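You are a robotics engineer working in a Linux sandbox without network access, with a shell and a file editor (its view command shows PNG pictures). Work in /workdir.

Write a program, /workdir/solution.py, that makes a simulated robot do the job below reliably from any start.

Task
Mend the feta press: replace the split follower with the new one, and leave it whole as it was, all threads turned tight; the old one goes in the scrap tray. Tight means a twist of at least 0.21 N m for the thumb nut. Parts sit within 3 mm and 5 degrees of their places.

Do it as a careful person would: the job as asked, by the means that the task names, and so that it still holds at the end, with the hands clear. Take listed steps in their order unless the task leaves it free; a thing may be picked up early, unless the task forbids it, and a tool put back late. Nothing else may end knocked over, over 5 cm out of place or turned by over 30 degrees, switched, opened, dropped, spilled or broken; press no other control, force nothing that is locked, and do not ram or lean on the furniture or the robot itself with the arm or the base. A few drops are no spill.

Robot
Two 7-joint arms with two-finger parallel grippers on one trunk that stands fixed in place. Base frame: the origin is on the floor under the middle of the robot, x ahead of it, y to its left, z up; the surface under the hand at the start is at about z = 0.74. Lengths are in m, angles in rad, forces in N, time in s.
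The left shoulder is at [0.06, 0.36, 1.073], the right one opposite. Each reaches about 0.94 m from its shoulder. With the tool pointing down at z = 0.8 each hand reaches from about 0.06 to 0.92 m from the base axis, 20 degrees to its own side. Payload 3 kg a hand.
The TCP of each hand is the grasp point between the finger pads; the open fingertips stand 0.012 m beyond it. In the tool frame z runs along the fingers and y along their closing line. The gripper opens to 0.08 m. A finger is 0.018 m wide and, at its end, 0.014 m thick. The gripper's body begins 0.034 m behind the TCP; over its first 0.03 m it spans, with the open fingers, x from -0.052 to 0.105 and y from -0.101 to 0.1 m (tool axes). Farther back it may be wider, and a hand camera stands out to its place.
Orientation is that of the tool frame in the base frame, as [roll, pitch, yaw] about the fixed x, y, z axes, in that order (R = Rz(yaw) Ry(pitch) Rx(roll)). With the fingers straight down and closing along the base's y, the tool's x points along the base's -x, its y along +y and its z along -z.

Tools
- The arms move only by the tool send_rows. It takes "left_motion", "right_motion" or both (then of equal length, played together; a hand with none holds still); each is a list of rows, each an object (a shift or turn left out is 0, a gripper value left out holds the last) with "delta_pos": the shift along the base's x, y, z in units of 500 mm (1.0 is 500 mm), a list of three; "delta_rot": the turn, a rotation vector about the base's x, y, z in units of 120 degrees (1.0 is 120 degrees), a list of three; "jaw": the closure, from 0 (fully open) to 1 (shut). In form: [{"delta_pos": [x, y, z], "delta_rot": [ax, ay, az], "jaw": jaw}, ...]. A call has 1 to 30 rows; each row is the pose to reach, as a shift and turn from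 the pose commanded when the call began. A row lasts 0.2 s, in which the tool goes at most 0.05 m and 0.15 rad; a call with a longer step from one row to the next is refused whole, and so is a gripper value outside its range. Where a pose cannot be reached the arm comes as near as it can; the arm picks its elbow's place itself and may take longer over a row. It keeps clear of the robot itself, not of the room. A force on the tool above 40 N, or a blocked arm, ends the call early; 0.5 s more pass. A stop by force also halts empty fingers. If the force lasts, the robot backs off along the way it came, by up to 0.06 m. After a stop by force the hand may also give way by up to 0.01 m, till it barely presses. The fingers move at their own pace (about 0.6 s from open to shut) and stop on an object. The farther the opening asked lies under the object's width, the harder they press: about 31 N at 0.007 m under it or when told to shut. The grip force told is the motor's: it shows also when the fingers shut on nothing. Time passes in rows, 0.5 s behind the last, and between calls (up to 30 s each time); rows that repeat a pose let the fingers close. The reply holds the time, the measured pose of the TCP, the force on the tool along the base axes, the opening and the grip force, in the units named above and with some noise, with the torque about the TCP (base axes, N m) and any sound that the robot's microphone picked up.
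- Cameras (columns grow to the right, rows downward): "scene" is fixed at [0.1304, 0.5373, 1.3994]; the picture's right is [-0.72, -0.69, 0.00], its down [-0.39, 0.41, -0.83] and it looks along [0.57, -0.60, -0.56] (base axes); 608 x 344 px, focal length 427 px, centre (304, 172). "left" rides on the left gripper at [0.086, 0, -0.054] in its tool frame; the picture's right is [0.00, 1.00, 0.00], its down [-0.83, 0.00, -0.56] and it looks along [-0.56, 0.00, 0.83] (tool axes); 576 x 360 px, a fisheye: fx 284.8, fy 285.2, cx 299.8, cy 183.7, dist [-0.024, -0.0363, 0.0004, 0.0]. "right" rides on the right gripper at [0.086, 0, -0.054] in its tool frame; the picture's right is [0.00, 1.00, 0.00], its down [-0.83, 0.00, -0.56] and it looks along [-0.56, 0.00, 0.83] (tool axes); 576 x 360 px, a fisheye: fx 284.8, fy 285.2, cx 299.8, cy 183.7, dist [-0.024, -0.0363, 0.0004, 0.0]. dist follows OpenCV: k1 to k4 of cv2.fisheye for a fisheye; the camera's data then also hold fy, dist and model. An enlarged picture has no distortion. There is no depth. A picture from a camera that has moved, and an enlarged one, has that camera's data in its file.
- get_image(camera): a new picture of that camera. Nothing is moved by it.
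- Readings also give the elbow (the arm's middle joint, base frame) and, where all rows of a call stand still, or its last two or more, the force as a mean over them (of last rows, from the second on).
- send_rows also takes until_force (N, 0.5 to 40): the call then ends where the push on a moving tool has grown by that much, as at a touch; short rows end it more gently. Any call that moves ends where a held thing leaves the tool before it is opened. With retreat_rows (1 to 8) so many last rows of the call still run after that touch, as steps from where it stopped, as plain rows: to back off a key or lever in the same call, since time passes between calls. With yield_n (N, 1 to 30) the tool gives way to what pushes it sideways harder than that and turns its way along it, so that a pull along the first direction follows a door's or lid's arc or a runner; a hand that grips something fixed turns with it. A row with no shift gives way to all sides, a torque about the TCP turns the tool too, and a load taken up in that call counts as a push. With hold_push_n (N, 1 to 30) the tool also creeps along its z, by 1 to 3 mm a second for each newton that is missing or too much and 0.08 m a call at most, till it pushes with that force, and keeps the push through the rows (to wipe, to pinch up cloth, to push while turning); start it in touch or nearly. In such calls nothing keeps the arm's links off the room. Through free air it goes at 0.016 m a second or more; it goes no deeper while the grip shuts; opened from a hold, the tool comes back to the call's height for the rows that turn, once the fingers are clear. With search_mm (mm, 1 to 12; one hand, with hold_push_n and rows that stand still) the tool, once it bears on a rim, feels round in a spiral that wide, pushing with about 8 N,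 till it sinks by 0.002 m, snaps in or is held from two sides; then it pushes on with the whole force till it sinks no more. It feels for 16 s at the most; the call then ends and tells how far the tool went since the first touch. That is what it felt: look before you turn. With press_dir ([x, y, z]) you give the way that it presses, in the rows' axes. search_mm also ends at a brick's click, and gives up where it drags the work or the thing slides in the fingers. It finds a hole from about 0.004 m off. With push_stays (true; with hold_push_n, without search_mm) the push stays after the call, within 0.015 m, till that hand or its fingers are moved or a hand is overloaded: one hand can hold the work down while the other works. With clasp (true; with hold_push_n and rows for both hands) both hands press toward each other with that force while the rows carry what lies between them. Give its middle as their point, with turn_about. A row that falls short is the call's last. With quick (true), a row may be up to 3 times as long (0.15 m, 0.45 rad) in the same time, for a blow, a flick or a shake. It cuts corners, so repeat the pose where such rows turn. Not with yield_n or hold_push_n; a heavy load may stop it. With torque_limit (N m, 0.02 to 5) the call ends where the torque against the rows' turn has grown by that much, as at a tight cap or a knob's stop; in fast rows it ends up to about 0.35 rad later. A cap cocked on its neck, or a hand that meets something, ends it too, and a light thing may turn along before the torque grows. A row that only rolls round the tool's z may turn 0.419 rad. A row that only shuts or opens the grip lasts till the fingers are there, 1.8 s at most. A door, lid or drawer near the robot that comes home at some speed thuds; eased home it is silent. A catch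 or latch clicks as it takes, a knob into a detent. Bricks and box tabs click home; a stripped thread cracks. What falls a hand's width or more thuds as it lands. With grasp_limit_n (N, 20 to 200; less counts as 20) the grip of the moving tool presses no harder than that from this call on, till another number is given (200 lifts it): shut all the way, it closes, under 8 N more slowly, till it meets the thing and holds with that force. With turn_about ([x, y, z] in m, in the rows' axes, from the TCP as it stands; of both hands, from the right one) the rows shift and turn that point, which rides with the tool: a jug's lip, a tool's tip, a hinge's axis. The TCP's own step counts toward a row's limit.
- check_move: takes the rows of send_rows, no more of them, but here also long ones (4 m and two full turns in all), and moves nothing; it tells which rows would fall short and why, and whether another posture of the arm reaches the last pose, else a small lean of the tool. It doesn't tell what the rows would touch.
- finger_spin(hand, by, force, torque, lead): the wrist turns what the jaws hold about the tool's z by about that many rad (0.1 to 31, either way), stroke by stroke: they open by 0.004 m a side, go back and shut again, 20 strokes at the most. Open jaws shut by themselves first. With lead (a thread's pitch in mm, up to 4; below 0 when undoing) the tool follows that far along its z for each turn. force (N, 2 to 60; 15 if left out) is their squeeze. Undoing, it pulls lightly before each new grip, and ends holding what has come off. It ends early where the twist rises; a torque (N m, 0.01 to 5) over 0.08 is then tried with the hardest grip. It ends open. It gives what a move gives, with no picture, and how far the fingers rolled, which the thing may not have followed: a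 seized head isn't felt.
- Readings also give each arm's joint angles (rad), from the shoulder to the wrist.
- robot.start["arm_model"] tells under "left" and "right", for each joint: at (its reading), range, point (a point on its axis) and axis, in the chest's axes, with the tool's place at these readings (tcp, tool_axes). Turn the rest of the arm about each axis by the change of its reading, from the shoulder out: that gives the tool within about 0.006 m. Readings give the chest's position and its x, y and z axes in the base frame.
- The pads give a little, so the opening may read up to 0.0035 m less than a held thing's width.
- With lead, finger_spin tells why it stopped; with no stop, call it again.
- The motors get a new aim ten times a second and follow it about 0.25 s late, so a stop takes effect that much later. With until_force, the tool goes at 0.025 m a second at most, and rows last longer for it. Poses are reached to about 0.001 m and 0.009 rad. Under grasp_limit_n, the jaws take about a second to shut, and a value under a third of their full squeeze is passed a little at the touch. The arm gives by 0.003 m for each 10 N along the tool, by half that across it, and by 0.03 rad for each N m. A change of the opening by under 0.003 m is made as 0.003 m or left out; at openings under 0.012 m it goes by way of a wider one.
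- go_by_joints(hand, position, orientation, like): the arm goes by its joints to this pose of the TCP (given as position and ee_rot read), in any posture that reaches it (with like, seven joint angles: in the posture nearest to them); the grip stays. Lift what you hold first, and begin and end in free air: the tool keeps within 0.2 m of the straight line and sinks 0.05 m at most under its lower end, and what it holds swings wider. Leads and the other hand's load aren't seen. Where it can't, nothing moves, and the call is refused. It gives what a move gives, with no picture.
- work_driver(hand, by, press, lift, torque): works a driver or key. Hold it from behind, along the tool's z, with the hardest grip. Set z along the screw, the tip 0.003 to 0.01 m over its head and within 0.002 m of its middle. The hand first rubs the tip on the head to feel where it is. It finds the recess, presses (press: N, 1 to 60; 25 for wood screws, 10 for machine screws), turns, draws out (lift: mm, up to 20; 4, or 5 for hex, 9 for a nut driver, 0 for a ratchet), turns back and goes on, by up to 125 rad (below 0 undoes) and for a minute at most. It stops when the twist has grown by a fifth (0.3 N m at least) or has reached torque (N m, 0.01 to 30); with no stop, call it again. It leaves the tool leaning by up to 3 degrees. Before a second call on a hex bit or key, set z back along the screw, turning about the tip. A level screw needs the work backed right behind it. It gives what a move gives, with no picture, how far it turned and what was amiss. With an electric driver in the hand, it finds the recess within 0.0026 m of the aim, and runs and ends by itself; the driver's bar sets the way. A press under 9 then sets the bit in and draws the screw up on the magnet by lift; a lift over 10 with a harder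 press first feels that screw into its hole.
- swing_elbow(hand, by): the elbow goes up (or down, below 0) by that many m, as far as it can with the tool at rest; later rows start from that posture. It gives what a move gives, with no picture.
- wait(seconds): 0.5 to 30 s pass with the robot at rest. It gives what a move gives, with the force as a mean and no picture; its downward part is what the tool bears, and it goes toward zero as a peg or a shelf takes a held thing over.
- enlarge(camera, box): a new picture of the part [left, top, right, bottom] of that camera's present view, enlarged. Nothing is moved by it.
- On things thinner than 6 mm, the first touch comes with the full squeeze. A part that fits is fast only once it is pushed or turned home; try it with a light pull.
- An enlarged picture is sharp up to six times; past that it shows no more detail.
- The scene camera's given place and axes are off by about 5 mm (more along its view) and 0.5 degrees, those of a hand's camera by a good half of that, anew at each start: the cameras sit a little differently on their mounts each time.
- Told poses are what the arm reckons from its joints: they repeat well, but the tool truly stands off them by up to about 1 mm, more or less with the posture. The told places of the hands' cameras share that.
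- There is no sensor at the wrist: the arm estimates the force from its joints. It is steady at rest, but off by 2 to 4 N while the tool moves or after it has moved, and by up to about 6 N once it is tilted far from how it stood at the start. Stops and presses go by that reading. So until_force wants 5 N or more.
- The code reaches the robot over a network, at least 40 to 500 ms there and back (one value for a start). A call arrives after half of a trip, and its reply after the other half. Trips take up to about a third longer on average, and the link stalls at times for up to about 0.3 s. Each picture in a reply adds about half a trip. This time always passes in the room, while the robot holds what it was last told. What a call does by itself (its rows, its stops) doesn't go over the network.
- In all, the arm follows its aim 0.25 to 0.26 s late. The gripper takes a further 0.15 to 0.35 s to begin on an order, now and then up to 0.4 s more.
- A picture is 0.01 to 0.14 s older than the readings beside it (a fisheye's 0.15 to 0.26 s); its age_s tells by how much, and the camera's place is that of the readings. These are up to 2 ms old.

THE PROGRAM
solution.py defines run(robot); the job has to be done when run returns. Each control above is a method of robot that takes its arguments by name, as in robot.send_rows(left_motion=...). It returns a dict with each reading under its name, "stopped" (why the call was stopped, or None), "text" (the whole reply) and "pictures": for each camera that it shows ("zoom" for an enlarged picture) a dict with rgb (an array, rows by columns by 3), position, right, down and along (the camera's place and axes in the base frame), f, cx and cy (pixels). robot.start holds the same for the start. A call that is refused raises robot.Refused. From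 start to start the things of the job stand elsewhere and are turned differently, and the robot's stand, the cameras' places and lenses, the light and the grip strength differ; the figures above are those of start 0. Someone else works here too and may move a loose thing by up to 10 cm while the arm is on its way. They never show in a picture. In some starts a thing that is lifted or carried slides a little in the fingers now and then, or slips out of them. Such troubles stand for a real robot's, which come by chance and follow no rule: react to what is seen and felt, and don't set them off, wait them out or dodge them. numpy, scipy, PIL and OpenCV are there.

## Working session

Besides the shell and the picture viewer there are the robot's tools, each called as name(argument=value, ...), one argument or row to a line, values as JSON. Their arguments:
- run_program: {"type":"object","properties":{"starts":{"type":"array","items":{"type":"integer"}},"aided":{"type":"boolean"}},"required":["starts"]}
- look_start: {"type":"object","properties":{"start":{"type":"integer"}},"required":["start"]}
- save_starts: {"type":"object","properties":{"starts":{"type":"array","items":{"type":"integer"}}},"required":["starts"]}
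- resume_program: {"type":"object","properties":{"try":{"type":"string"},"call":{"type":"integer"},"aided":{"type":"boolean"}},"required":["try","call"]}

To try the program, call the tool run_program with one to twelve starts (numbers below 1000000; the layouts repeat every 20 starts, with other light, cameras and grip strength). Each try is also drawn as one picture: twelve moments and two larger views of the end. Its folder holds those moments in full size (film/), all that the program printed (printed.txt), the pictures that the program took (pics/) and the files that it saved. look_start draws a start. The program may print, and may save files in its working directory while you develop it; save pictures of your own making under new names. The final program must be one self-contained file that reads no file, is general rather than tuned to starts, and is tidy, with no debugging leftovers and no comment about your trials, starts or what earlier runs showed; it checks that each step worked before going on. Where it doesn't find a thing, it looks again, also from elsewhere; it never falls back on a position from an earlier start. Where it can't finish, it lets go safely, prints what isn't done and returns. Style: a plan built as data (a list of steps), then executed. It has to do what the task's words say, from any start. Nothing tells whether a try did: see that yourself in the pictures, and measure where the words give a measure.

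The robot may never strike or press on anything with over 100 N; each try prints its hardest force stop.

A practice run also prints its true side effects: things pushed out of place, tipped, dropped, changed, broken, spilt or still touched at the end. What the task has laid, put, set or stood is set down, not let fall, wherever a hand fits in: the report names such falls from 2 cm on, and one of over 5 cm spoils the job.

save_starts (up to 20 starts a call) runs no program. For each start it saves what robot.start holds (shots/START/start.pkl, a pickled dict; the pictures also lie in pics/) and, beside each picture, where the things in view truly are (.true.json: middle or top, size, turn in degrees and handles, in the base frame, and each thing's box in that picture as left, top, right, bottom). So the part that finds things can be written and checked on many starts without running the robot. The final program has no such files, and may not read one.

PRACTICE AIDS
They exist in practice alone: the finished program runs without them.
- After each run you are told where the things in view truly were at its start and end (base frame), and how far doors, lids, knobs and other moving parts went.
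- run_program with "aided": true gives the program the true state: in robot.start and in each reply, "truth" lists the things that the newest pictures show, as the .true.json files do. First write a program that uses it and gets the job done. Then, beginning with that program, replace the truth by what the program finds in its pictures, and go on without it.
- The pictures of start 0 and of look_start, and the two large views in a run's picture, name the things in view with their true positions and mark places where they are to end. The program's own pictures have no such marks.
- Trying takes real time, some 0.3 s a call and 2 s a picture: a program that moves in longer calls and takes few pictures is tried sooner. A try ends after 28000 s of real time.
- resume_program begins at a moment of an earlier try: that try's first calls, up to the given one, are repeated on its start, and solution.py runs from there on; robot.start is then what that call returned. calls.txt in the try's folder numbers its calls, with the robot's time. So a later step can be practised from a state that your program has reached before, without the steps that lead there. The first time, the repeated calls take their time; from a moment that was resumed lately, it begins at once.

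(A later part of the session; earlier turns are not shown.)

```bash
cd /workdir/runs; awk '$1>=685 && $1<=1070' 010_start5/log.txt | cut -c1-170 | grep -v "n2  \[" 
```

```text
 685.6   #427 r n4  [530.5, -96.6, 931.7] y-0.00 e [0.1, -0.1, 0.2] F [-1.5, 0.2, 0.0] Tz -0.1 w38.2 j7 0.14 
 685.6  GAUGE 124_r_right_spacer OK 0.88 [531.4, -95.2, 874.3] d [0.3, 0.4, 1.9] yaw 2.0 tilt 0.1  TRUE d[1.4, -0.2, -0.7] tilt 0
 685.6 STEP put_on right nut
 689.7   #430 r n7 o51 [404.6, -259.7, 954.6] y-0.00 e [0.1, 0.3, -0.4] F [-1.9, 1.2, 1.6] Tz -0.17 w51.1 j7 -0.16 
 692.6   #431 r n5  [404.8, -259.6, 796.5] y-0.00 e [0.3, 0.4, 0.0] F [-0.9, -0.5, 1.7] Tz -0.04 w51.1 j7 0.89 
 692.6  GAUGE 125_r_right_nut OK 0.85 [404.3, -260.2, 740.2] d [-0.1, -0.2, -0.2] yaw 2.0 tilt 0.4  TRUE d[1.3, -0.2, 0.2] tilt 0
 695.7   #433 r n10  [404.2, -260.2, 754.8] y-0.00 e [-0.1, 0.0, 0.6] F [-1.0, -0.5, 1.9] Tz -0.16 w51.1 j7 1.16 
 695.7  GAUGE 126_r_right_nut OK 0.78 [403.5, -259.7, 740.2] d [-0.7, 0.5, -0.0] yaw 2.0 tilt 0.4  TRUE d[0.6, 0.3, 0.2] tilt 0
 698.9   #436 r n0 o0 [403.6, -259.3, 754.7] y-0.00 e [-0.1, 0.4, 0.5] F [-1.4, -1.2, 2.2] Tz -0.15 w29.2 j7 1.16 
 700.1   #437 r n3  [403.5, -259.3, 769.2] y-0.00 e [-0.2, 0.4, 0.0] F [-1.3, 0.8, 0.2] Tz -0.18 w29.2 j7 1.07 
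 700.1  GAUGE 127_r_right_nut OK 0.75 [403.9, -259.2, 754.2] d [0.5, 0.2, -0.5] yaw 2.0 tilt 0.2 grip [-0.4, 0.2, 15.0] TRUE d[0.9, -0.2, 0.2] tilt 0
 703.0   #439 r n6  [403.8, -259.0, 957.0] y-0.00 e [0.1, 0.7, -0.0] F [-2.3, 0.6, 0.6] Tz -0.17 w29.2 j7 -0.15 
 705.2   #440 r n7  [530.9, -95.9, 957.3] y-0.00 e [-0.2, 0.2, 0.3] F [-1.4, -1.0, 0.7] Tz -0.19 w29.2 j7 0.23 
 706.2  GAUGE 128_r_right_stud OK 0.83 [531.5, -95.9, 907.0] d [0.4, 0.2, 0.0] yaw 1.4 tilt 0.0  
 706.2  GAUGE 129_r_right_nut OK 0.75 [532.6, -95.5, 928.3] d [0.9, 0.3, 0.6] yaw 1.7 tilt 0.3 grip [-1.2, 0.5, 14.4] TRUE d[1.7, 0.5, 0.3] tilt 0
 710.2   #445 r n10  [530.1, -95.9, 920.9] y-0.00 e [0.0, 0.0, 0.0] F [-1.6, -0.2, 1.2] Tz -0.05 w29.2 j7 0.16 STOP stopped in row 8 (right hand): the force on the tool c
 711.2  GAUGE 130_r_right_nut OK 0.76 [531.1, -95.9, 909.9] d [-0.7, 0.0, -0.3] yaw 1.9 tilt 0.5 grip [-0.5, 0.5, 14.8] TRUE d[1.1, 0.1, -0.1] tilt 0
 716.9   #451 r n10  [530.2, -96.6, 920.9] y-0.00 e [0.0, 0.0, 0.0] F [-3.6, -0.4, 1.0] Tz -0.09 w29.2 j7 0.16 STOP stopped in row 7 (right hand): the force on the tool c
 717.9  GAUGE 131_r_right_nut OK 0.76 [531.2, -96.2, 910.3] d [0.5, -0.2, -0.2] yaw 1.9 tilt 0.4 grip [-1.0, 0.3, 15.0] TRUE d[1.3, 0.8, -0.7] tilt 0
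 723.6   #457 r n10  [531.4, -96.6, 922.0] y0.01 e [0.0, 0.0, 0.0] F [-1.6, 0.1, 3.0] Tz -0.21 w29.2 j7 0.15 STOP stopped in row 7 (right hand): the force on the tool cha
 724.6  GAUGE 132_r_right_nut OK 0.75 [532.0, -96.3, 910.3] d [-0.0, 0.0, 0.3] yaw 2.3 tilt 0.3 grip [-1.0, 0.3, 14.7] TRUE d[1.0, -0.3, 0.3] tilt 0
 730.7   #463 r n10  [529.5, -96.6, 917.0] y-0.00 e [0.0, 0.0, 0.0] F [-4.5, -1.1, 4.5] Tz 0.01 w29.2 j7 0.14 STOP stopped in row 9 (right hand): the force on the tool ch
 732.0   #464 r n0 o47 [529.5, -96.3, 917.1] y-0.00 e [0.0, 0.3, 0.1] F [-2.8, 0.4, 3.6] Tz 0.0 w47.2 j7 0.14 
 733.4   #465 r n4  [529.1, -96.9, 959.1] y-0.00 e [-0.4, -0.3, 0.1] F [-1.4, 1.4, 2.2] Tz -0.05 w47.2 j7 0.22 
 733.4  GAUGE 133_r_right_nut OK 0.82 [530.0, -96.3, 902.8] d [-0.4, -0.1, 0.5] yaw 1.9 tilt 0.4  TRUE d[1.1, 0.6, 0.8] tilt 0
 733.4 STEP run_down right nut
 735.0   #467 r n2 o51 [529.9, -96.1, 959.0] y0.00 e [-0.2, 0.3, 0.2] F [-0.5, 0.1, 1.6] Tz -0.04 w51.1 j7 0.22 
 735.0  GAUGE 134_r_right_nut OK 0.84 [530.0, -96.5, 902.6] d [-0.0, -0.2, -0.2] yaw 1.9 tilt 0.4  TRUE d[1.1, 0.5, 0.6] tilt 0
 738.1   #469 r n10  [530.1, -96.3, 917.0] y0.00 e [0.0, 0.2, 0.4] F [-0.5, -2.4, 1.7] Tz -0.07 w51.1 j7 0.14 
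 738.1  GAUGE 135_r_right_nut OK 0.79 [529.3, -96.2, 902.3] d [-0.7, 0.3, -0.3] yaw 1.9 tilt 0.4  TRUE d[0.4, 0.8, 0.3] tilt 0
 742.4   #472 r n8 o43 [529.2, -95.7, 916.6] y2.93 e [-0.2, 0.5, 0.3] F [-1.0, -0.8, 1.6] Tz -0.09 w43.2 j7 -2.58 
 742.4  GAUGE 136_r_right_nut OK 0.79 [530.6, -96.7, 902.2] d [1.2, -0.5, -0.1] yaw 1.9 tilt 0.3  TRUE d[1.5, 0.3, 0.2] tilt 0
 748.0   #476 r n10 o0 [530.1, -97.4, 915.2] y-1.07 e [-0.4, -0.7, -0.2] F [-4.6, -2.8, 1.8] Tz -0.11 w29.2 j7 1.02 
 751.3   #477 r n10 o43 [530.7, -96.0, 915.8] y2.73 e [0.2, 0.7, 0.4] F [-1.8, -0.1, 1.9] Tz -0.08 w43.2 j7 -2.41 
 751.3  GAUGE 137_r_right_nut OK 0.78 [532.6, -98.1, 901.6] d [2.0, -1.4, -0.7] yaw 1.9 tilt 0.3  TRUE d[2.5, -1.1, 0.6] tilt 0
 757.0   #481 r n10 o0 [532.7, -96.4, 914.5] y-1.27 e [0.2, 1.7, -0.3] F [0.9, 2.7, 2.2] Tz -0.17 w29.2 j7 1.20 
 760.3   #482 r n10 o43 [532.5, -98.4, 914.6] y2.72 e [0.0, -0.3, -0.2] F [-0.1, 0.3, 0.8] Tz -0.16 w43.2 j7 -2.41 
 760.3  GAUGE 138_r_right_nut OK 0.77 [535.2, -98.4, 900.6] d [2.6, -0.4, -1.0] yaw 1.9 tilt 0.7  TRUE d[2.1, 0.6, -0.4] tilt 0
 766.1   #486 r n10 o0 [534.8, -98.3, 913.9] y-1.28 e [-0.2, 0.1, 0.1] F [-3.5, 1.4, 2.1] Tz -0.09 w29.2 j7 1.19 
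 769.4   #487 r n10 o43 [535.4, -98.1, 913.9] y2.70 e [0.4, 0.3, 0.1] F [-2.7, 1.0, 2.1] Tz -0.13 w43.2 j7 -2.40 
 769.4  GAUGE 139_r_right_nut OK 0.80 [536.9, -99.0, 899.5] d [1.7, -0.6, -1.0] yaw 1.9 tilt 0.5  TRUE d[1.8, 1.0, -0.5] tilt 0
 776.2   #492 r n10 o0 [536.5, -99.0, 912.0] y-1.30 e [-0.3, 0.0, -0.8] F [-2.5, -2.4, 2.0] Tz -0.14 w29.2 j7 1.22 
 779.4   #493 r n11 o43 [537.1, -98.7, 912.8] y2.70 e [0.3, 0.3, 0.0] F [-1.8, -1.0, 1.5] Tz -0.13 w43.2 j7 -2.40 
 779.4  GAUGE 140_r_right_nut OK 0.78 [538.6, -101.5, 899.0] d [1.8, -2.4, -0.6] yaw 1.9 tilt 0.6  TRUE d[1.6, -1.4, -0.0] tilt 0
 786.1   #498 r n10 o0 [536.4, -99.5, 912.3] y-1.30 e [-2.1, 1.9, 0.1] F [-5.2, 2.4, 2.1] Tz -0.18 w29.2 j7 1.22 
 789.8   #499 r n11 o43 [538.2, -101.1, 912.3] y2.71 e [-0.3, 0.3, 0.1] F [-2.3, 0.4, 1.5] Tz -0.22 w43.2 j7 -2.41 
 789.8  GAUGE 141_r_right_nut OK 0.79 [538.7, -101.1, 898.0] d [0.1, 0.4, -0.9] yaw 1.9 tilt 0.6  TRUE d[1.6, -0.0, 0.0] tilt 0
 794.5   #502 r n10 o0 [537.3, -100.7, 911.4] y-1.29 e [-1.3, 0.3, 0.2] F [-3.1, 0.3, 1.5] Tz -0.17 w29.2 j7 1.21 
 797.7   #503 r n10 o43 [537.8, -100.3, 911.9] y2.70 e [-0.8, 0.7, 0.7] F [-1.9, 0.7, 2.1] Tz -0.25 w43.2 j7 -2.40 
 797.7  GAUGE 142_r_right_nut OK 0.80 [539.5, -101.9, 897.7] d [0.8, -0.8, -0.4] yaw 1.9 tilt 0.5  TRUE d[1.5, 0.2, 0.7] tilt 0
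 803.5   #507 r n10 o0 [539.1, -101.4, 911.2] y-1.30 e [-0.3, 0.4, 0.3] F [-1.7, -0.1, 0.0] Tz -0.14 w29.2 j7 1.21 
 806.8   #508 r n10 o43 [538.8, -102.0, 910.9] y2.70 e [-0.6, -0.2, 0.0] F [-0.2, 0.9, 1.7] Tz -0.15 w43.2 j7 -2.40 
 806.8  GAUGE 143_r_right_nut OK 0.79 [541.3, -104.1, 896.9] d [1.8, -2.3, -0.8] yaw 1.9 tilt 0.6  TRUE d[2.2, -1.1, -0.1] tilt 0
 813.6   #513 r n10 o0 [540.9, -102.9, 910.1] y-1.30 e [-0.3, 1.2, -0.0] F [-0.5, 0.2, 2.4] Tz -0.18 w29.2 j7 1.21 
 817.3   #514 r n10 o43 [541.3, -104.2, 910.3] y2.69 e [0.1, -0.1, 0.2] F [-1.9, 0.1, 0.7] Tz -0.11 w43.2 j7 -2.40 
 817.3  GAUGE 144_r_right_nut OK 0.79 [543.2, -105.4, 895.6] d [1.9, -1.3, -1.3] yaw 1.9 tilt 0.7  TRUE d[2.1, -0.4, -0.4] tilt 0
 819.6   #517 r n0 o43 [543.3, -105.2, 910.0] y2.69 e [0.3, 0.1, 0.4] F [-1.0, 0.1, 0.1] Tz -0.13 w43.2 j7 -2.39 
 820.9   #518 r n3  [543.1, -105.5, 949.5] y2.69 e [0.1, -0.2, -0.1] F [-1.7, 0.6, 0.9] Tz -0.08 w43.2 j7 -2.34 
 820.9 STEP put_on left nut
 826.8   #520 r n21  [420.1, -460.6, 1050.4] y0.00 e [0.1, -0.6, 0.4] F [-0.9, -0.3, 2.1] Tz -0.04 w43.2 j7 0.23 
 829.5   #521 l n8 o51 [401.2, 219.1, 955.1] y0.00 e [-0.2, -0.4, 0.1] F [-0.8, 1.1, 1.1] Tz 0.1 w51.1 j7 0.27 
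 831.1   #522 l n5  [401.0, 219.4, 796.4] y0.00 e [-0.4, -0.1, -0.1] F [0.4, -0.4, -0.4] Tz 0.0 w51.1 j7 0.59 
 831.1  GAUGE 145_l_left_nut OK 0.77 [401.5, 219.4, 740.2] d [0.2, -0.2, -0.2] yaw 2.1 tilt 0.7  TRUE d[0.5, -0.6, 0.2] tilt 0
 834.2   #524 l n10  [402.0, 218.9, 755.0] y0.00 e [0.4, -0.6, 0.8] F [1.0, 1.4, 0.4] Tz 0.08 w51.1 j7 0.70 
 834.2  GAUGE 146_l_left_nut OK 0.79 [401.1, 219.6, 740.2] d [-0.3, 0.3, -0.0] yaw 2.1 tilt 0.5  TRUE d[0.2, -0.4, 0.2] tilt 0
 838.5   #528 l n0 o0 [401.2, 219.8, 754.0] y0.00 e [-0.1, 0.2, -0.2] F [0.7, 0.9, 0.4] Tz 0.02 w31.3 j7 0.70 
 839.8   #529 l n3  [400.7, 219.6, 768.9] y0.00 e [-0.6, -0.0, -0.3] F [0.7, 0.9, -0.7] Tz -0.1 w31.3 j7 0.67 
 839.8  GAUGE 147_l_left_nut OK 0.71 [400.8, 219.4, 755.0] d [0.2, -0.2, -0.1] yaw 2.2 tilt 0.3 grip [-0.1, -0.2, 13.9] TRUE d[0.9, -0.6, -0.0] tilt 0
 842.1   #531 l n6  [400.1, 219.6, 956.8] y0.00 e [-1.2, -0.0, -0.2] F [0.3, 0.5, -0.1] Tz -0.17 w31.3 j7 0.23 
 844.1   #532 l n7  [527.1, 52.9, 956.1] y0.00 e [-0.3, 0.2, -0.9] F [0.9, 0.1, 0.0] Tz 0.05 w31.3 j7 0.67 
 845.2  GAUGE 148_l_left_stud OK 0.71 [530.3, 43.7, 907.0] d [2.8, -9.0, 0.0] yaw 1.4 tilt 0.0  
 846.6  GAUGE 149_l_left_stud OK 0.69 [530.6, 43.6, 907.0] d [0.3, -0.1, 0.0] yaw 1.4 tilt 0.0  
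 846.6  GAUGE 150_l_left_nut OK 0.74 [529.4, 43.3, 928.9] d [-0.0, -0.2, 0.5] yaw 2.1 tilt 0.6 grip [-0.1, -0.4, 13.5] TRUE d[0.5, -0.7, -0.1] tilt 0
 853.2   #541 l n10  [529.9, 44.4, 916.1] y0.00 e [-0.6, 0.4, 0.6] F [-0.5, 1.3, 0.7] Tz 0.2 w31.3 j7 0.74 
 854.5   #542 l n0 o47 [529.8, 44.3, 915.4] y0.00 e [-0.7, 0.3, -0.1] F [1.0, 0.2, 0.2] Tz 0.17 w47.2 j7 0.73 
 855.9   #543 l n4  [529.7, 44.3, 956.9] y0.00 e [-0.8, 0.3, -0.6] F [0.7, 0.5, 1.3] Tz -0.27 w47.2 j7 0.69 
 855.9  GAUGE 151_l_left_nut OK 0.80 [530.2, 43.9, 902.2] d [0.2, -0.1, -0.5] yaw 2.6 tilt 0.7  TRUE d[1.2, -1.1, 0.2] tilt 0
 855.9 STEP run_down left nut
 857.7   #545 l n2 o51 [529.6, 44.2, 957.8] y0.00 e [-0.7, 0.2, -0.4] F [0.7, 1.6, 0.7] Tz -0.31 w51.1 j7 0.69 
 857.7  GAUGE 152_l_left_nut OK 0.77 [530.1, 43.6, 902.2] d [-0.0, -0.3, 0.1] yaw 2.6 tilt 0.6  TRUE d[1.2, -1.3, 0.2] tilt 0
 860.7   #547 l n10  [529.9, 43.7, 916.2] y0.00 e [-0.3, -0.0, -0.0] F [0.3, 1.0, 1.2] Tz 0.03 w51.1 j7 0.73 
 860.7  GAUGE 153_l_left_nut OK 0.78 [529.8, 44.1, 902.4] d [-0.3, 0.5, 0.1] yaw 2.6 tilt 0.7  TRUE d[0.9, -0.9, 0.4] tilt 0
 864.6   #551 l n2 o43 [530.0, 43.5, 916.1] y0.48 e [0.0, -0.6, -0.3] F [0.8, 0.4, 0.7] Tz 0.07 w43.2 j7 1.19 
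 864.6  GAUGE 154_l_left_nut OK 0.77 [529.5, 43.7, 902.4] d [-0.3, -0.3, 0.0] yaw 2.6 tilt 0.9  TRUE d[0.6, -1.2, 0.4] tilt 0
 869.3   #554 l n10 o0 [529.1, 44.7, 915.2] y2.77 e [-0.6, 0.9, -0.4] F [-4.5, 4.0, 0.4] Tz 0.04 w29.2 j7 -2.50 
 873.0   #555 l n10 o43 [529.8, 43.6, 915.3] y0.19 e [0.1, -0.2, -0.3] F [0.3, 0.9, 0.7] Tz 0.08 w43.2 j7 0.93 
 873.0  GAUGE 155_l_left_nut OK 0.79 [529.7, 44.2, 901.7] d [0.2, 0.5, -0.7] yaw 2.6 tilt 0.8  TRUE d[0.8, -0.7, -0.3] tilt 0
 879.8   #560 l n10 o0 [530.4, 44.7, 915.5] y2.48 e [0.6, 0.4, 0.6] F [-2.5, 2.0, 0.9] Tz -0.08 w29.2 j7 -2.77 
 883.3   #561 l n10 o43 [529.7, 44.2, 915.5] y0.17 e [-0.1, -0.1, 0.6] F [0.1, 0.0, -0.8] Tz 0.06 w43.2 j7 0.90 
 883.3  GAUGE 156_l_left_nut OK 0.77 [530.9, 44.9, 900.7] d [1.2, 0.7, -1.0] yaw 2.6 tilt 0.9  TRUE d[1.0, -1.0, -0.3] tilt 0
 889.0   #565 l n10 o0 [531.1, 47.9, 913.8] y2.46 e [0.0, 2.9, -0.1] F [-2.7, 6.5, 1.0] Tz -0.11 w29.2 j7 -2.79 
 892.9   #566 l n11 o43 [531.7, 45.4, 913.5] y0.18 e [0.6, 0.4, -0.4] F [1.0, 0.3, -1.1] Tz -0.01 w43.2 j7 0.90 
 892.9  GAUGE 157_l_left_nut OK 0.77 [532.6, 46.5, 899.9] d [1.7, 1.6, -0.8] yaw 2.6 tilt 0.8  TRUE d[0.7, -1.5, -0.1] tilt 0
 897.6   #569 l n10 o0 [532.0, 47.5, 913.2] y2.46 e [-0.8, 0.9, 0.1] F [-3.4, 4.4, 2.0] Tz -0.02 w29.2 j7 -2.80 
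 901.0   #570 l n11 o43 [532.9, 46.7, 912.9] y0.19 e [0.1, 0.1, -0.2] F [0.6, 0.3, 0.9] Tz -0.2 w43.2 j7 0.90 
 901.0  GAUGE 158_l_left_nut OK 0.77 [532.7, 46.9, 899.2] d [0.1, 0.4, -0.8] yaw 2.6 tilt 0.6  TRUE d[0.7, -1.1, 0.2] tilt 0
 906.0   #573 l n10 o0 [532.9, 48.3, 912.0] y2.47 e [0.1, 1.4, -0.4] F [-5.3, 5.3, 2.5] Tz 0.01 w29.2 j7 -2.79 
 909.8   #574 l n11 o43 [533.4, 47.3, 912.0] y0.20 e [0.6, 0.4, -0.4] F [1.0, 1.3, -0.3] Tz -0.01 w43.2 j7 0.90 
 909.8  GAUGE 159_l_left_nut OK 0.76 [533.5, 47.2, 898.3] d [0.9, 0.3, -0.9] yaw 2.6 tilt 0.7  TRUE d[0.6, -1.7, 0.3] tilt 0
 914.5   #577 l n10 o0 [533.2, 48.6, 911.3] y2.48 e [-0.5, 1.3, -0.2] F [-4.5, 6.4, 0.8] Tz -0.2 w29.2 j7 -2.79 
 918.4   #578 l n11 o43 [534.4, 47.3, 911.6] y0.20 e [0.7, 0.0, 0.1] F [0.3, 1.0, -0.4] Tz 0.16 w43.2 j7 0.90 
 918.4  GAUGE 160_l_left_nut OK 0.78 [534.3, 48.4, 898.1] d [0.8, 1.2, -0.1] yaw 2.6 tilt 0.8  TRUE d[0.4, -0.6, 0.1] tilt 0
 924.2   #582 l n10 o0 [533.3, 49.5, 911.7] y2.49 e [-1.2, 1.1, 0.4] F [-2.8, 3.8, 1.4] Tz 0.03 w29.2 j7 -2.80 
 928.0   #583 l n11 o43 [534.7, 48.9, 911.6] y0.22 e [0.2, 0.5, 0.3] F [0.7, 0.9, 0.1] Tz 0.09 w43.2 j7 0.91 
 928.0  GAUGE 161_l_left_nut OK 0.78 [534.6, 49.0, 896.8] d [0.3, 0.6, -1.3] yaw 2.6 tilt 0.8  TRUE d[0.7, -1.0, -0.2] tilt 0
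 932.8   #586 l n10 o0 [533.7, 50.1, 910.6] y2.50 e [-1.1, 1.1, 0.6] F [-4.5, 4.0, 1.0] Tz 0.02 w29.2 j7 -2.79 
 936.2   #587 l n11 o43 [534.8, 49.5, 909.8] y0.23 e [0.0, 0.5, -0.2] F [0.8, 0.1, 0.9] Tz 0.09 w43.2 j7 0.92 
 936.2  GAUGE 162_l_left_nut OK 0.77 [534.4, 49.0, 896.7] d [-0.2, 0.0, -0.1] yaw 2.6 tilt 0.8  TRUE d[0.5, -2.0, 0.7] tilt 0
 940.9   #590 l n10 o0 [533.2, 50.7, 910.6] y2.51 e [-1.4, 1.6, 0.7] F [-2.6, 3.3, 0.0] Tz -0.1 w29.2 j7 -2.79 
 944.4   #591 l n11 o43 [534.1, 49.0, 910.2] y0.23 e [-0.5, -0.1, 0.3] F [0.2, 0.4, 1.3] Tz -0.1 w43.2 j7 0.92 
 944.4  GAUGE 163_l_left_nut OK 0.78 [534.6, 49.6, 895.2] d [0.2, 0.6, -1.5] yaw 2.6 tilt 0.8  TRUE d[0.7, -1.4, 0.2] tilt 0
 946.6   #594 l n0 o43 [535.1, 49.8, 910.2] y0.23 e [0.3, 0.1, 1.0] F [-0.1, 1.7, 0.2] Tz -0.05 w43.2 j7 0.91 
 947.9   #595 l n3  [534.5, 50.1, 949.0] y0.23 e [-0.3, 0.4, -0.2] F [0.7, 0.9, -0.3] Tz -0.18 w43.2 j7 0.88 
 947.9 STEP tighten left nut
 950.6   #597 l n3 o51 [534.4, 50.0, 955.4] y0.00 e [-0.4, 0.3, 0.4] F [-0.2, 1.9, -1.5] Tz -0.01 w51.1 j7 0.66 
 951.6  GAUGE 164_l_left_nut OK 0.79 [535.4, 49.9, 895.2] d [0.8, 0.3, -0.0] yaw 2.6 tilt 0.1  TRUE d[1.4, -1.1, 0.2] tilt 0
 954.7   #600 l n10  [535.2, 49.8, 909.5] y0.00 e [-0.2, -0.1, 0.3] F [-0.1, 0.9, 0.5] Tz -0.07 w51.1 j7 0.70 
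 954.7  GAUGE 165_l_left_nut OK 0.75 [534.7, 50.4, 894.9] d [-0.7, 0.6, -0.3] yaw 2.6 tilt 0.6  TRUE d[0.8, -0.5, -0.1] tilt 0
 957.8   #603 l n2 o43 [534.8, 50.5, 908.9] y-0.49 e [-0.0, 0.0, -0.0] F [0.6, 0.3, -0.5] Tz 0.09 w43.2 j7 0.23 
 957.8  GAUGE 166_l_left_nut OK 0.73 [534.7, 50.3, 895.1] d [0.0, -0.2, 0.2] yaw 2.6 tilt 0.7  TRUE d[0.8, -0.8, 0.1] tilt 0
 964.5   #606 l n17 o0 [533.9, 50.8, 908.9] y-2.49 e [-1.0, 0.6, 0.2] F [-3.1, 1.6, 0.6] Tz 0.22 w29.5 j7 -1.63 
 966.1   #607 l n0 o43 [533.9, 50.8, 909.0] y-2.49 e [-1.0, 0.6, 0.3] F [0.6, 0.5, 0.3] Tz 0.15 w43.6 j7 -1.63 
 967.6   #608 l n3 o43 [534.9, 49.8, 908.9] y-1.64 e [0.0, -0.4, 0.2] F [0.5, 1.5, -0.2] Tz -0.23 w43.6 j7 -0.85 
 967.6  GAUGE 167_l_left_nut OK 0.74 [535.2, 51.2, 895.0] d [0.5, 0.9, -0.1] yaw 2.6 tilt 0.5  TRUE d[1.2, -0.9, 0.0] tilt 0
 972.0   #612 l n0 o0 [534.6, 50.8, 909.4] y-1.64 e [-0.5, -0.3, 0.4] F [-3.9, 1.4, 0.5] Tz -0.12 w29.2 j7 -0.86 
 972.9   #613 l n1  [534.5, 50.8, 909.5] y-1.68 e [-0.6, -0.3, 0.5] F [-2.9, -0.6, 0.3] Tz -0.12 w29.2 j7 -0.89 
 973.8   #614 l n1  [534.5, 50.9, 909.4] y-1.71 e [-0.6, -0.2, 0.4] F [-2.6, -0.1, 0.1] Tz 0.02 w29.2 j7 -0.92 
 974.6   #615 l n1  [534.5, 50.9, 909.4] y-1.75 e [-0.6, -0.2, 0.4] F [-1.1, 0.8, -0.1] Tz 0.1 w29.2 j7 -0.95 
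 975.5   #616 l n1  [534.5, 50.9, 909.4] y-1.78 e [-0.6, -0.2, 0.4] F [-2.1, 0.8, -0.4] Tz 0.11 w29.2 j7 -0.98 
 976.3   #617 l n1  [534.5, 50.9, 909.4] y-1.82 e [-0.6, -0.2, 0.4] F [-1.8, -0.5, 0.2] Tz 0.1 w29.2 j7 -1.02 
 977.2   #618 l n1  [534.6, 50.9, 909.4] y-1.85 e [-0.5, -0.2, 0.4] F [-4.2, 1.8, 0.8] Tz 0.05 w29.2 j7 -1.04 
 982.6   #622 l n0 o43 [534.7, 51.1, 909.4] y-1.85 e [-0.4, 0.0, 0.4] F [0.5, 0.9, 0.3] Tz 0.05 w43.2 j7 -1.05 
 986.1  WRING -0.02
 987.7   #626 l n4 o43 [535.1, 50.7, 909.3] y-0.59 e [-0.0, -0.4, 0.3] F [1.0, 1.4, 0.5] Tz -0.1 w43.2 j7 0.14 
 987.7  GAUGE 168_l_left_nut OK 0.73 [535.2, 51.4, 895.0] d [0.1, 0.2, -0.0] yaw 2.6 tilt 0.7  TRUE d[0.3, -0.7, 0.0] tilt 0
 995.0   #629 l n17 o0 [533.9, 51.5, 908.7] y-2.59 e [-1.5, 0.2, 0.1] F [-5.6, 2.2, 1.2] Tz -0.13 w31.3 j7 -1.74 
 996.5   #630 l n0 o43 [533.9, 51.6, 908.8] y-2.59 e [-1.5, 0.3, 0.2] F [-0.4, 0.5, 0.4] Tz -0.12 w43.6 j7 -1.74 
 998.0   #631 l n3 o43 [535.2, 51.4, 909.2] y-1.63 e [-0.2, 0.1, 0.6] F [0.4, 0.9, 0.6] Tz 0.1 w43.6 j7 -0.85 
 998.0  GAUGE 169_l_left_nut OK 0.74 [535.5, 52.5, 894.0] d [0.2, 1.1, -1.0] yaw 2.6 tilt 0.6  TRUE d[0.5, -0.6, -0.0] tilt 0
1000.6   #634 l n0 o0 [534.8, 52.3, 908.7] y-1.63 e [-0.7, -0.0, 0.7] F [-2.2, 0.3, 1.0] Tz 0.14 w29.2 j7 -0.86 
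1001.5   #635 l n1  [534.7, 52.5, 908.7] y-1.67 e [-0.8, 0.2, 0.7] F [-4.1, 3.2, 0.5] Tz 0.17 w29.2 j7 -0.89 
1002.3   #636 l n1  [534.7, 52.5, 908.7] y-1.70 e [-0.8, 0.2, 0.7] F [-3.5, 3.3, 0.4] Tz 0.16 w29.2 j7 -0.92 
1003.2   #637 l n1  [534.8, 52.5, 908.7] y-1.74 e [-0.7, 0.2, 0.7] F [-2.9, 3.9, 1.4] Tz 0.09 w29.2 j7 -0.95 
1004.1   #638 l n1  [534.8, 52.5, 908.7] y-1.77 e [-0.7, 0.2, 0.7] F [-3.5, 4.2, 0.9] Tz 0.08 w29.2 j7 -0.98 
1004.9   #639 l n1  [534.8, 52.5, 908.7] y-1.81 e [-0.7, 0.2, 0.7] F [-3.0, 3.8, -0.7] Tz 0.09 w29.2 j7 -1.02 
1005.8   #640 l n1  [534.8, 52.5, 908.7] y-1.84 e [-0.7, 0.2, 0.7] F [-2.9, 4.0, 1.9] Tz -0.01 w29.2 j7 -1.05 
1010.9   #644 l n0 o43 [534.9, 52.5, 908.7] y-1.84 e [-0.6, 0.2, 0.7] F [1.0, 1.4, 1.6] Tz -0.03 w43.2 j7 -1.05 
1014.4  WRING 0.02
1016.0   #648 l n4 o43 [535.0, 52.2, 908.2] y-0.58 e [-0.5, -0.1, 0.2] F [-1.2, 1.3, 0.5] Tz -0.07 w43.2 j7 0.14 
1016.0  GAUGE 170_l_left_nut OK 0.71 [535.6, 52.9, 894.4] d [0.2, 0.5, 0.4] yaw 2.6 tilt 0.7  TRUE d[0.7, -0.1, 0.4] tilt 0
1022.8   #651 l n17 o0 [534.6, 52.5, 908.9] y-2.02 e [0.0, 0.0, 0.0] F [-0.2, 1.7, 1.5] Tz -0.05 w31.7 j7 -1.22 STOP stopped in row 14 (left hand): the torque grew by the
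1023.8   #652 l n0 o43 [534.6, 52.5, 908.9] y-2.02 e [0.0, 0.0, 0.0] F [0.1, 1.3, 0.2] Tz 0.14 w42.5 j7 -1.21 
1025.1   #653 l n2 o43 [534.9, 52.9, 909.0] y-1.59 e [0.3, 0.4, 0.1] F [1.0, 1.2, -0.2] Tz 0.04 w42.5 j7 -0.82 
1025.1  GAUGE 171_l_left_nut OK 0.73 [535.7, 53.6, 894.1] d [0.0, 0.7, -0.3] yaw 2.6 tilt 0.6  TRUE d[0.7, -0.4, 0.1] tilt 0
1028.3   #656 l n0 o0 [534.7, 53.2, 907.7] y-1.59 e [-1.0, -0.3, -0.4] F [-2.7, 0.5, 0.4] Tz -0.03 w29.2 j7 -0.82 
1029.1   #657 l n1  [534.8, 53.1, 907.7] y-1.63 e [-0.9, -0.4, -0.4] F [-5.7, 2.5, 1.0] Tz 0.11 w29.2 j7 -0.84 
1030.0   #658 l n1  [534.7, 53.1, 907.7] y-1.66 e [-1.0, -0.4, -0.4] F [-2.4, 0.1, 0.5] Tz 0.22 w29.2 j7 -0.88 
1030.8   #659 l n1  [534.7, 53.1, 907.7] y-1.70 e [-1.0, -0.4, -0.4] F [-3.3, 0.2, 0.1] Tz 0.36 w29.2 j7 -0.91 
1031.7   #660 l n1  [534.7, 53.2, 907.7] y-1.73 e [-1.0, -0.3, -0.4] F [-2.9, -1.2, 0.6] Tz 0.4 w29.2 j7 -0.94 
1036.2   #664 l n0 o43 [535.8, 54.0, 907.9] y-1.73 e [0.1, 0.5, -0.2] F [-0.2, 1.5, 0.3] Tz 0.12 w43.2 j7 -0.95 
1039.7  WRING 0.19
1041.2   #668 l n3 o43 [535.2, 53.3, 907.8] y-0.56 e [-0.5, -0.2, -0.3] F [0.0, 1.6, 0.3] Tz 0.0 w43.2 j7 0.15 
1041.2  GAUGE 172_l_left_nut OK 0.71 [536.5, 54.3, 894.9] d [0.8, 0.6, 0.8] yaw 2.6 tilt 0.6  TRUE d[1.6, 0.3, 0.9] tilt 0
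1045.7   #671 l n17 o0 [535.8, 52.8, 908.8] y-1.16 e [0.0, 0.0, 0.0] F [0.3, 0.7, 0.1] Tz -0.09 w29.5 j7 -0.43 STOP stopped in row 7 (left hand): the torque grew by the a
1046.8   #672 l n0 o43 [535.8, 52.8, 908.8] y-1.16 e [0.0, 0.0, 0.0] F [0.8, 1.2, -0.5] Tz -0.14 w43.6 j7 -0.44 
1047.8   #673 l n1 o43 [536.0, 53.2, 909.1] y-1.51 e [0.2, 0.4, 0.3] F [1.0, 1.7, -0.1] Tz 0.1 w43.6 j7 -0.77 
1047.8  GAUGE 173_l_left_nut OK 0.72 [535.9, 54.8, 894.0] d [-0.6, 0.5, -0.9] yaw 2.6 tilt 0.5  TRUE d[0.9, -0.2, 0.0] tilt 0
1051.1   #676 l n0 o0 [535.4, 54.9, 907.9] y-1.51 e [-0.5, 0.2, -0.1] F [-3.0, 1.1, -0.2] Tz 0.14 w31.3 j7 -0.77 
1051.9   #677 l n1  [535.4, 54.6, 907.9] y-1.55 e [-0.5, -0.1, -0.1] F [-1.7, 2.7, -0.2] Tz 0.36 w31.3 j7 -0.79 
1052.8   #678 l n1  [535.4, 54.6, 907.9] y-1.58 e [-0.5, -0.1, -0.1] F [-3.0, 0.8, 0.3] Tz 0.23 w31.3 j7 -0.83 
1053.7   #679 l n1  [535.4, 54.7, 908.0] y-1.62 e [-0.5, -0.0, -0.0] F [1.9, 2.2, -0.4] Tz 0.11 w31.3 j7 -0.86 
1054.5   #680 l n1  [535.4, 54.4, 907.9] y-1.65 e [-0.5, -0.3, -0.1] F [-2.8, 2.1, -0.2] Tz 0.18 w31.3 j7 -0.89 
1055.5   #681 l n1  [535.4, 54.7, 908.0] y-1.69 e [-0.5, -0.0, -0.0] F [-2.0, 1.5, 0.4] Tz 0.09 w31.3 j7 -0.92 
1056.3   #682 l n1  [535.3, 54.4, 907.9] y-1.72 e [-0.6, -0.3, -0.1] F [-2.6, 1.4, 0.1] Tz 0.07 w31.0 j7 -0.96 
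1061.1   #686 l n0 o43 [536.1, 55.1, 908.0] y-1.72 e [0.2, 0.4, -0.0] F [0.8, 0.5, -0.1] Tz -0.08 w42.8 j7 -0.96 
1064.5  WRING 0.13
1066.0   #690 l n3 o43 [536.0, 55.4, 907.8] y-0.55 e [0.1, 0.7, -0.2] F [1.1, 0.7, 0.3] Tz -0.05 w42.8 j7 0.15 
1066.0  GAUGE 174_l_left_nut OK 0.73 [535.7, 54.8, 894.2] d [-0.2, -0.0, 0.2] yaw 2.6 tilt 0.7  TRUE d[0.8, -1.2, 0.2] tilt 0
1069.2   #693 l n17 o0 [535.8, 55.5, 908.0] y-0.59 e [0.0, 0.0, 0.0] F [-0.6, 2.0, -1.0] Tz 0.04 w31.0 j7 0.10 STOP stopped in row 3 (left hand): the torque grew by the a
```

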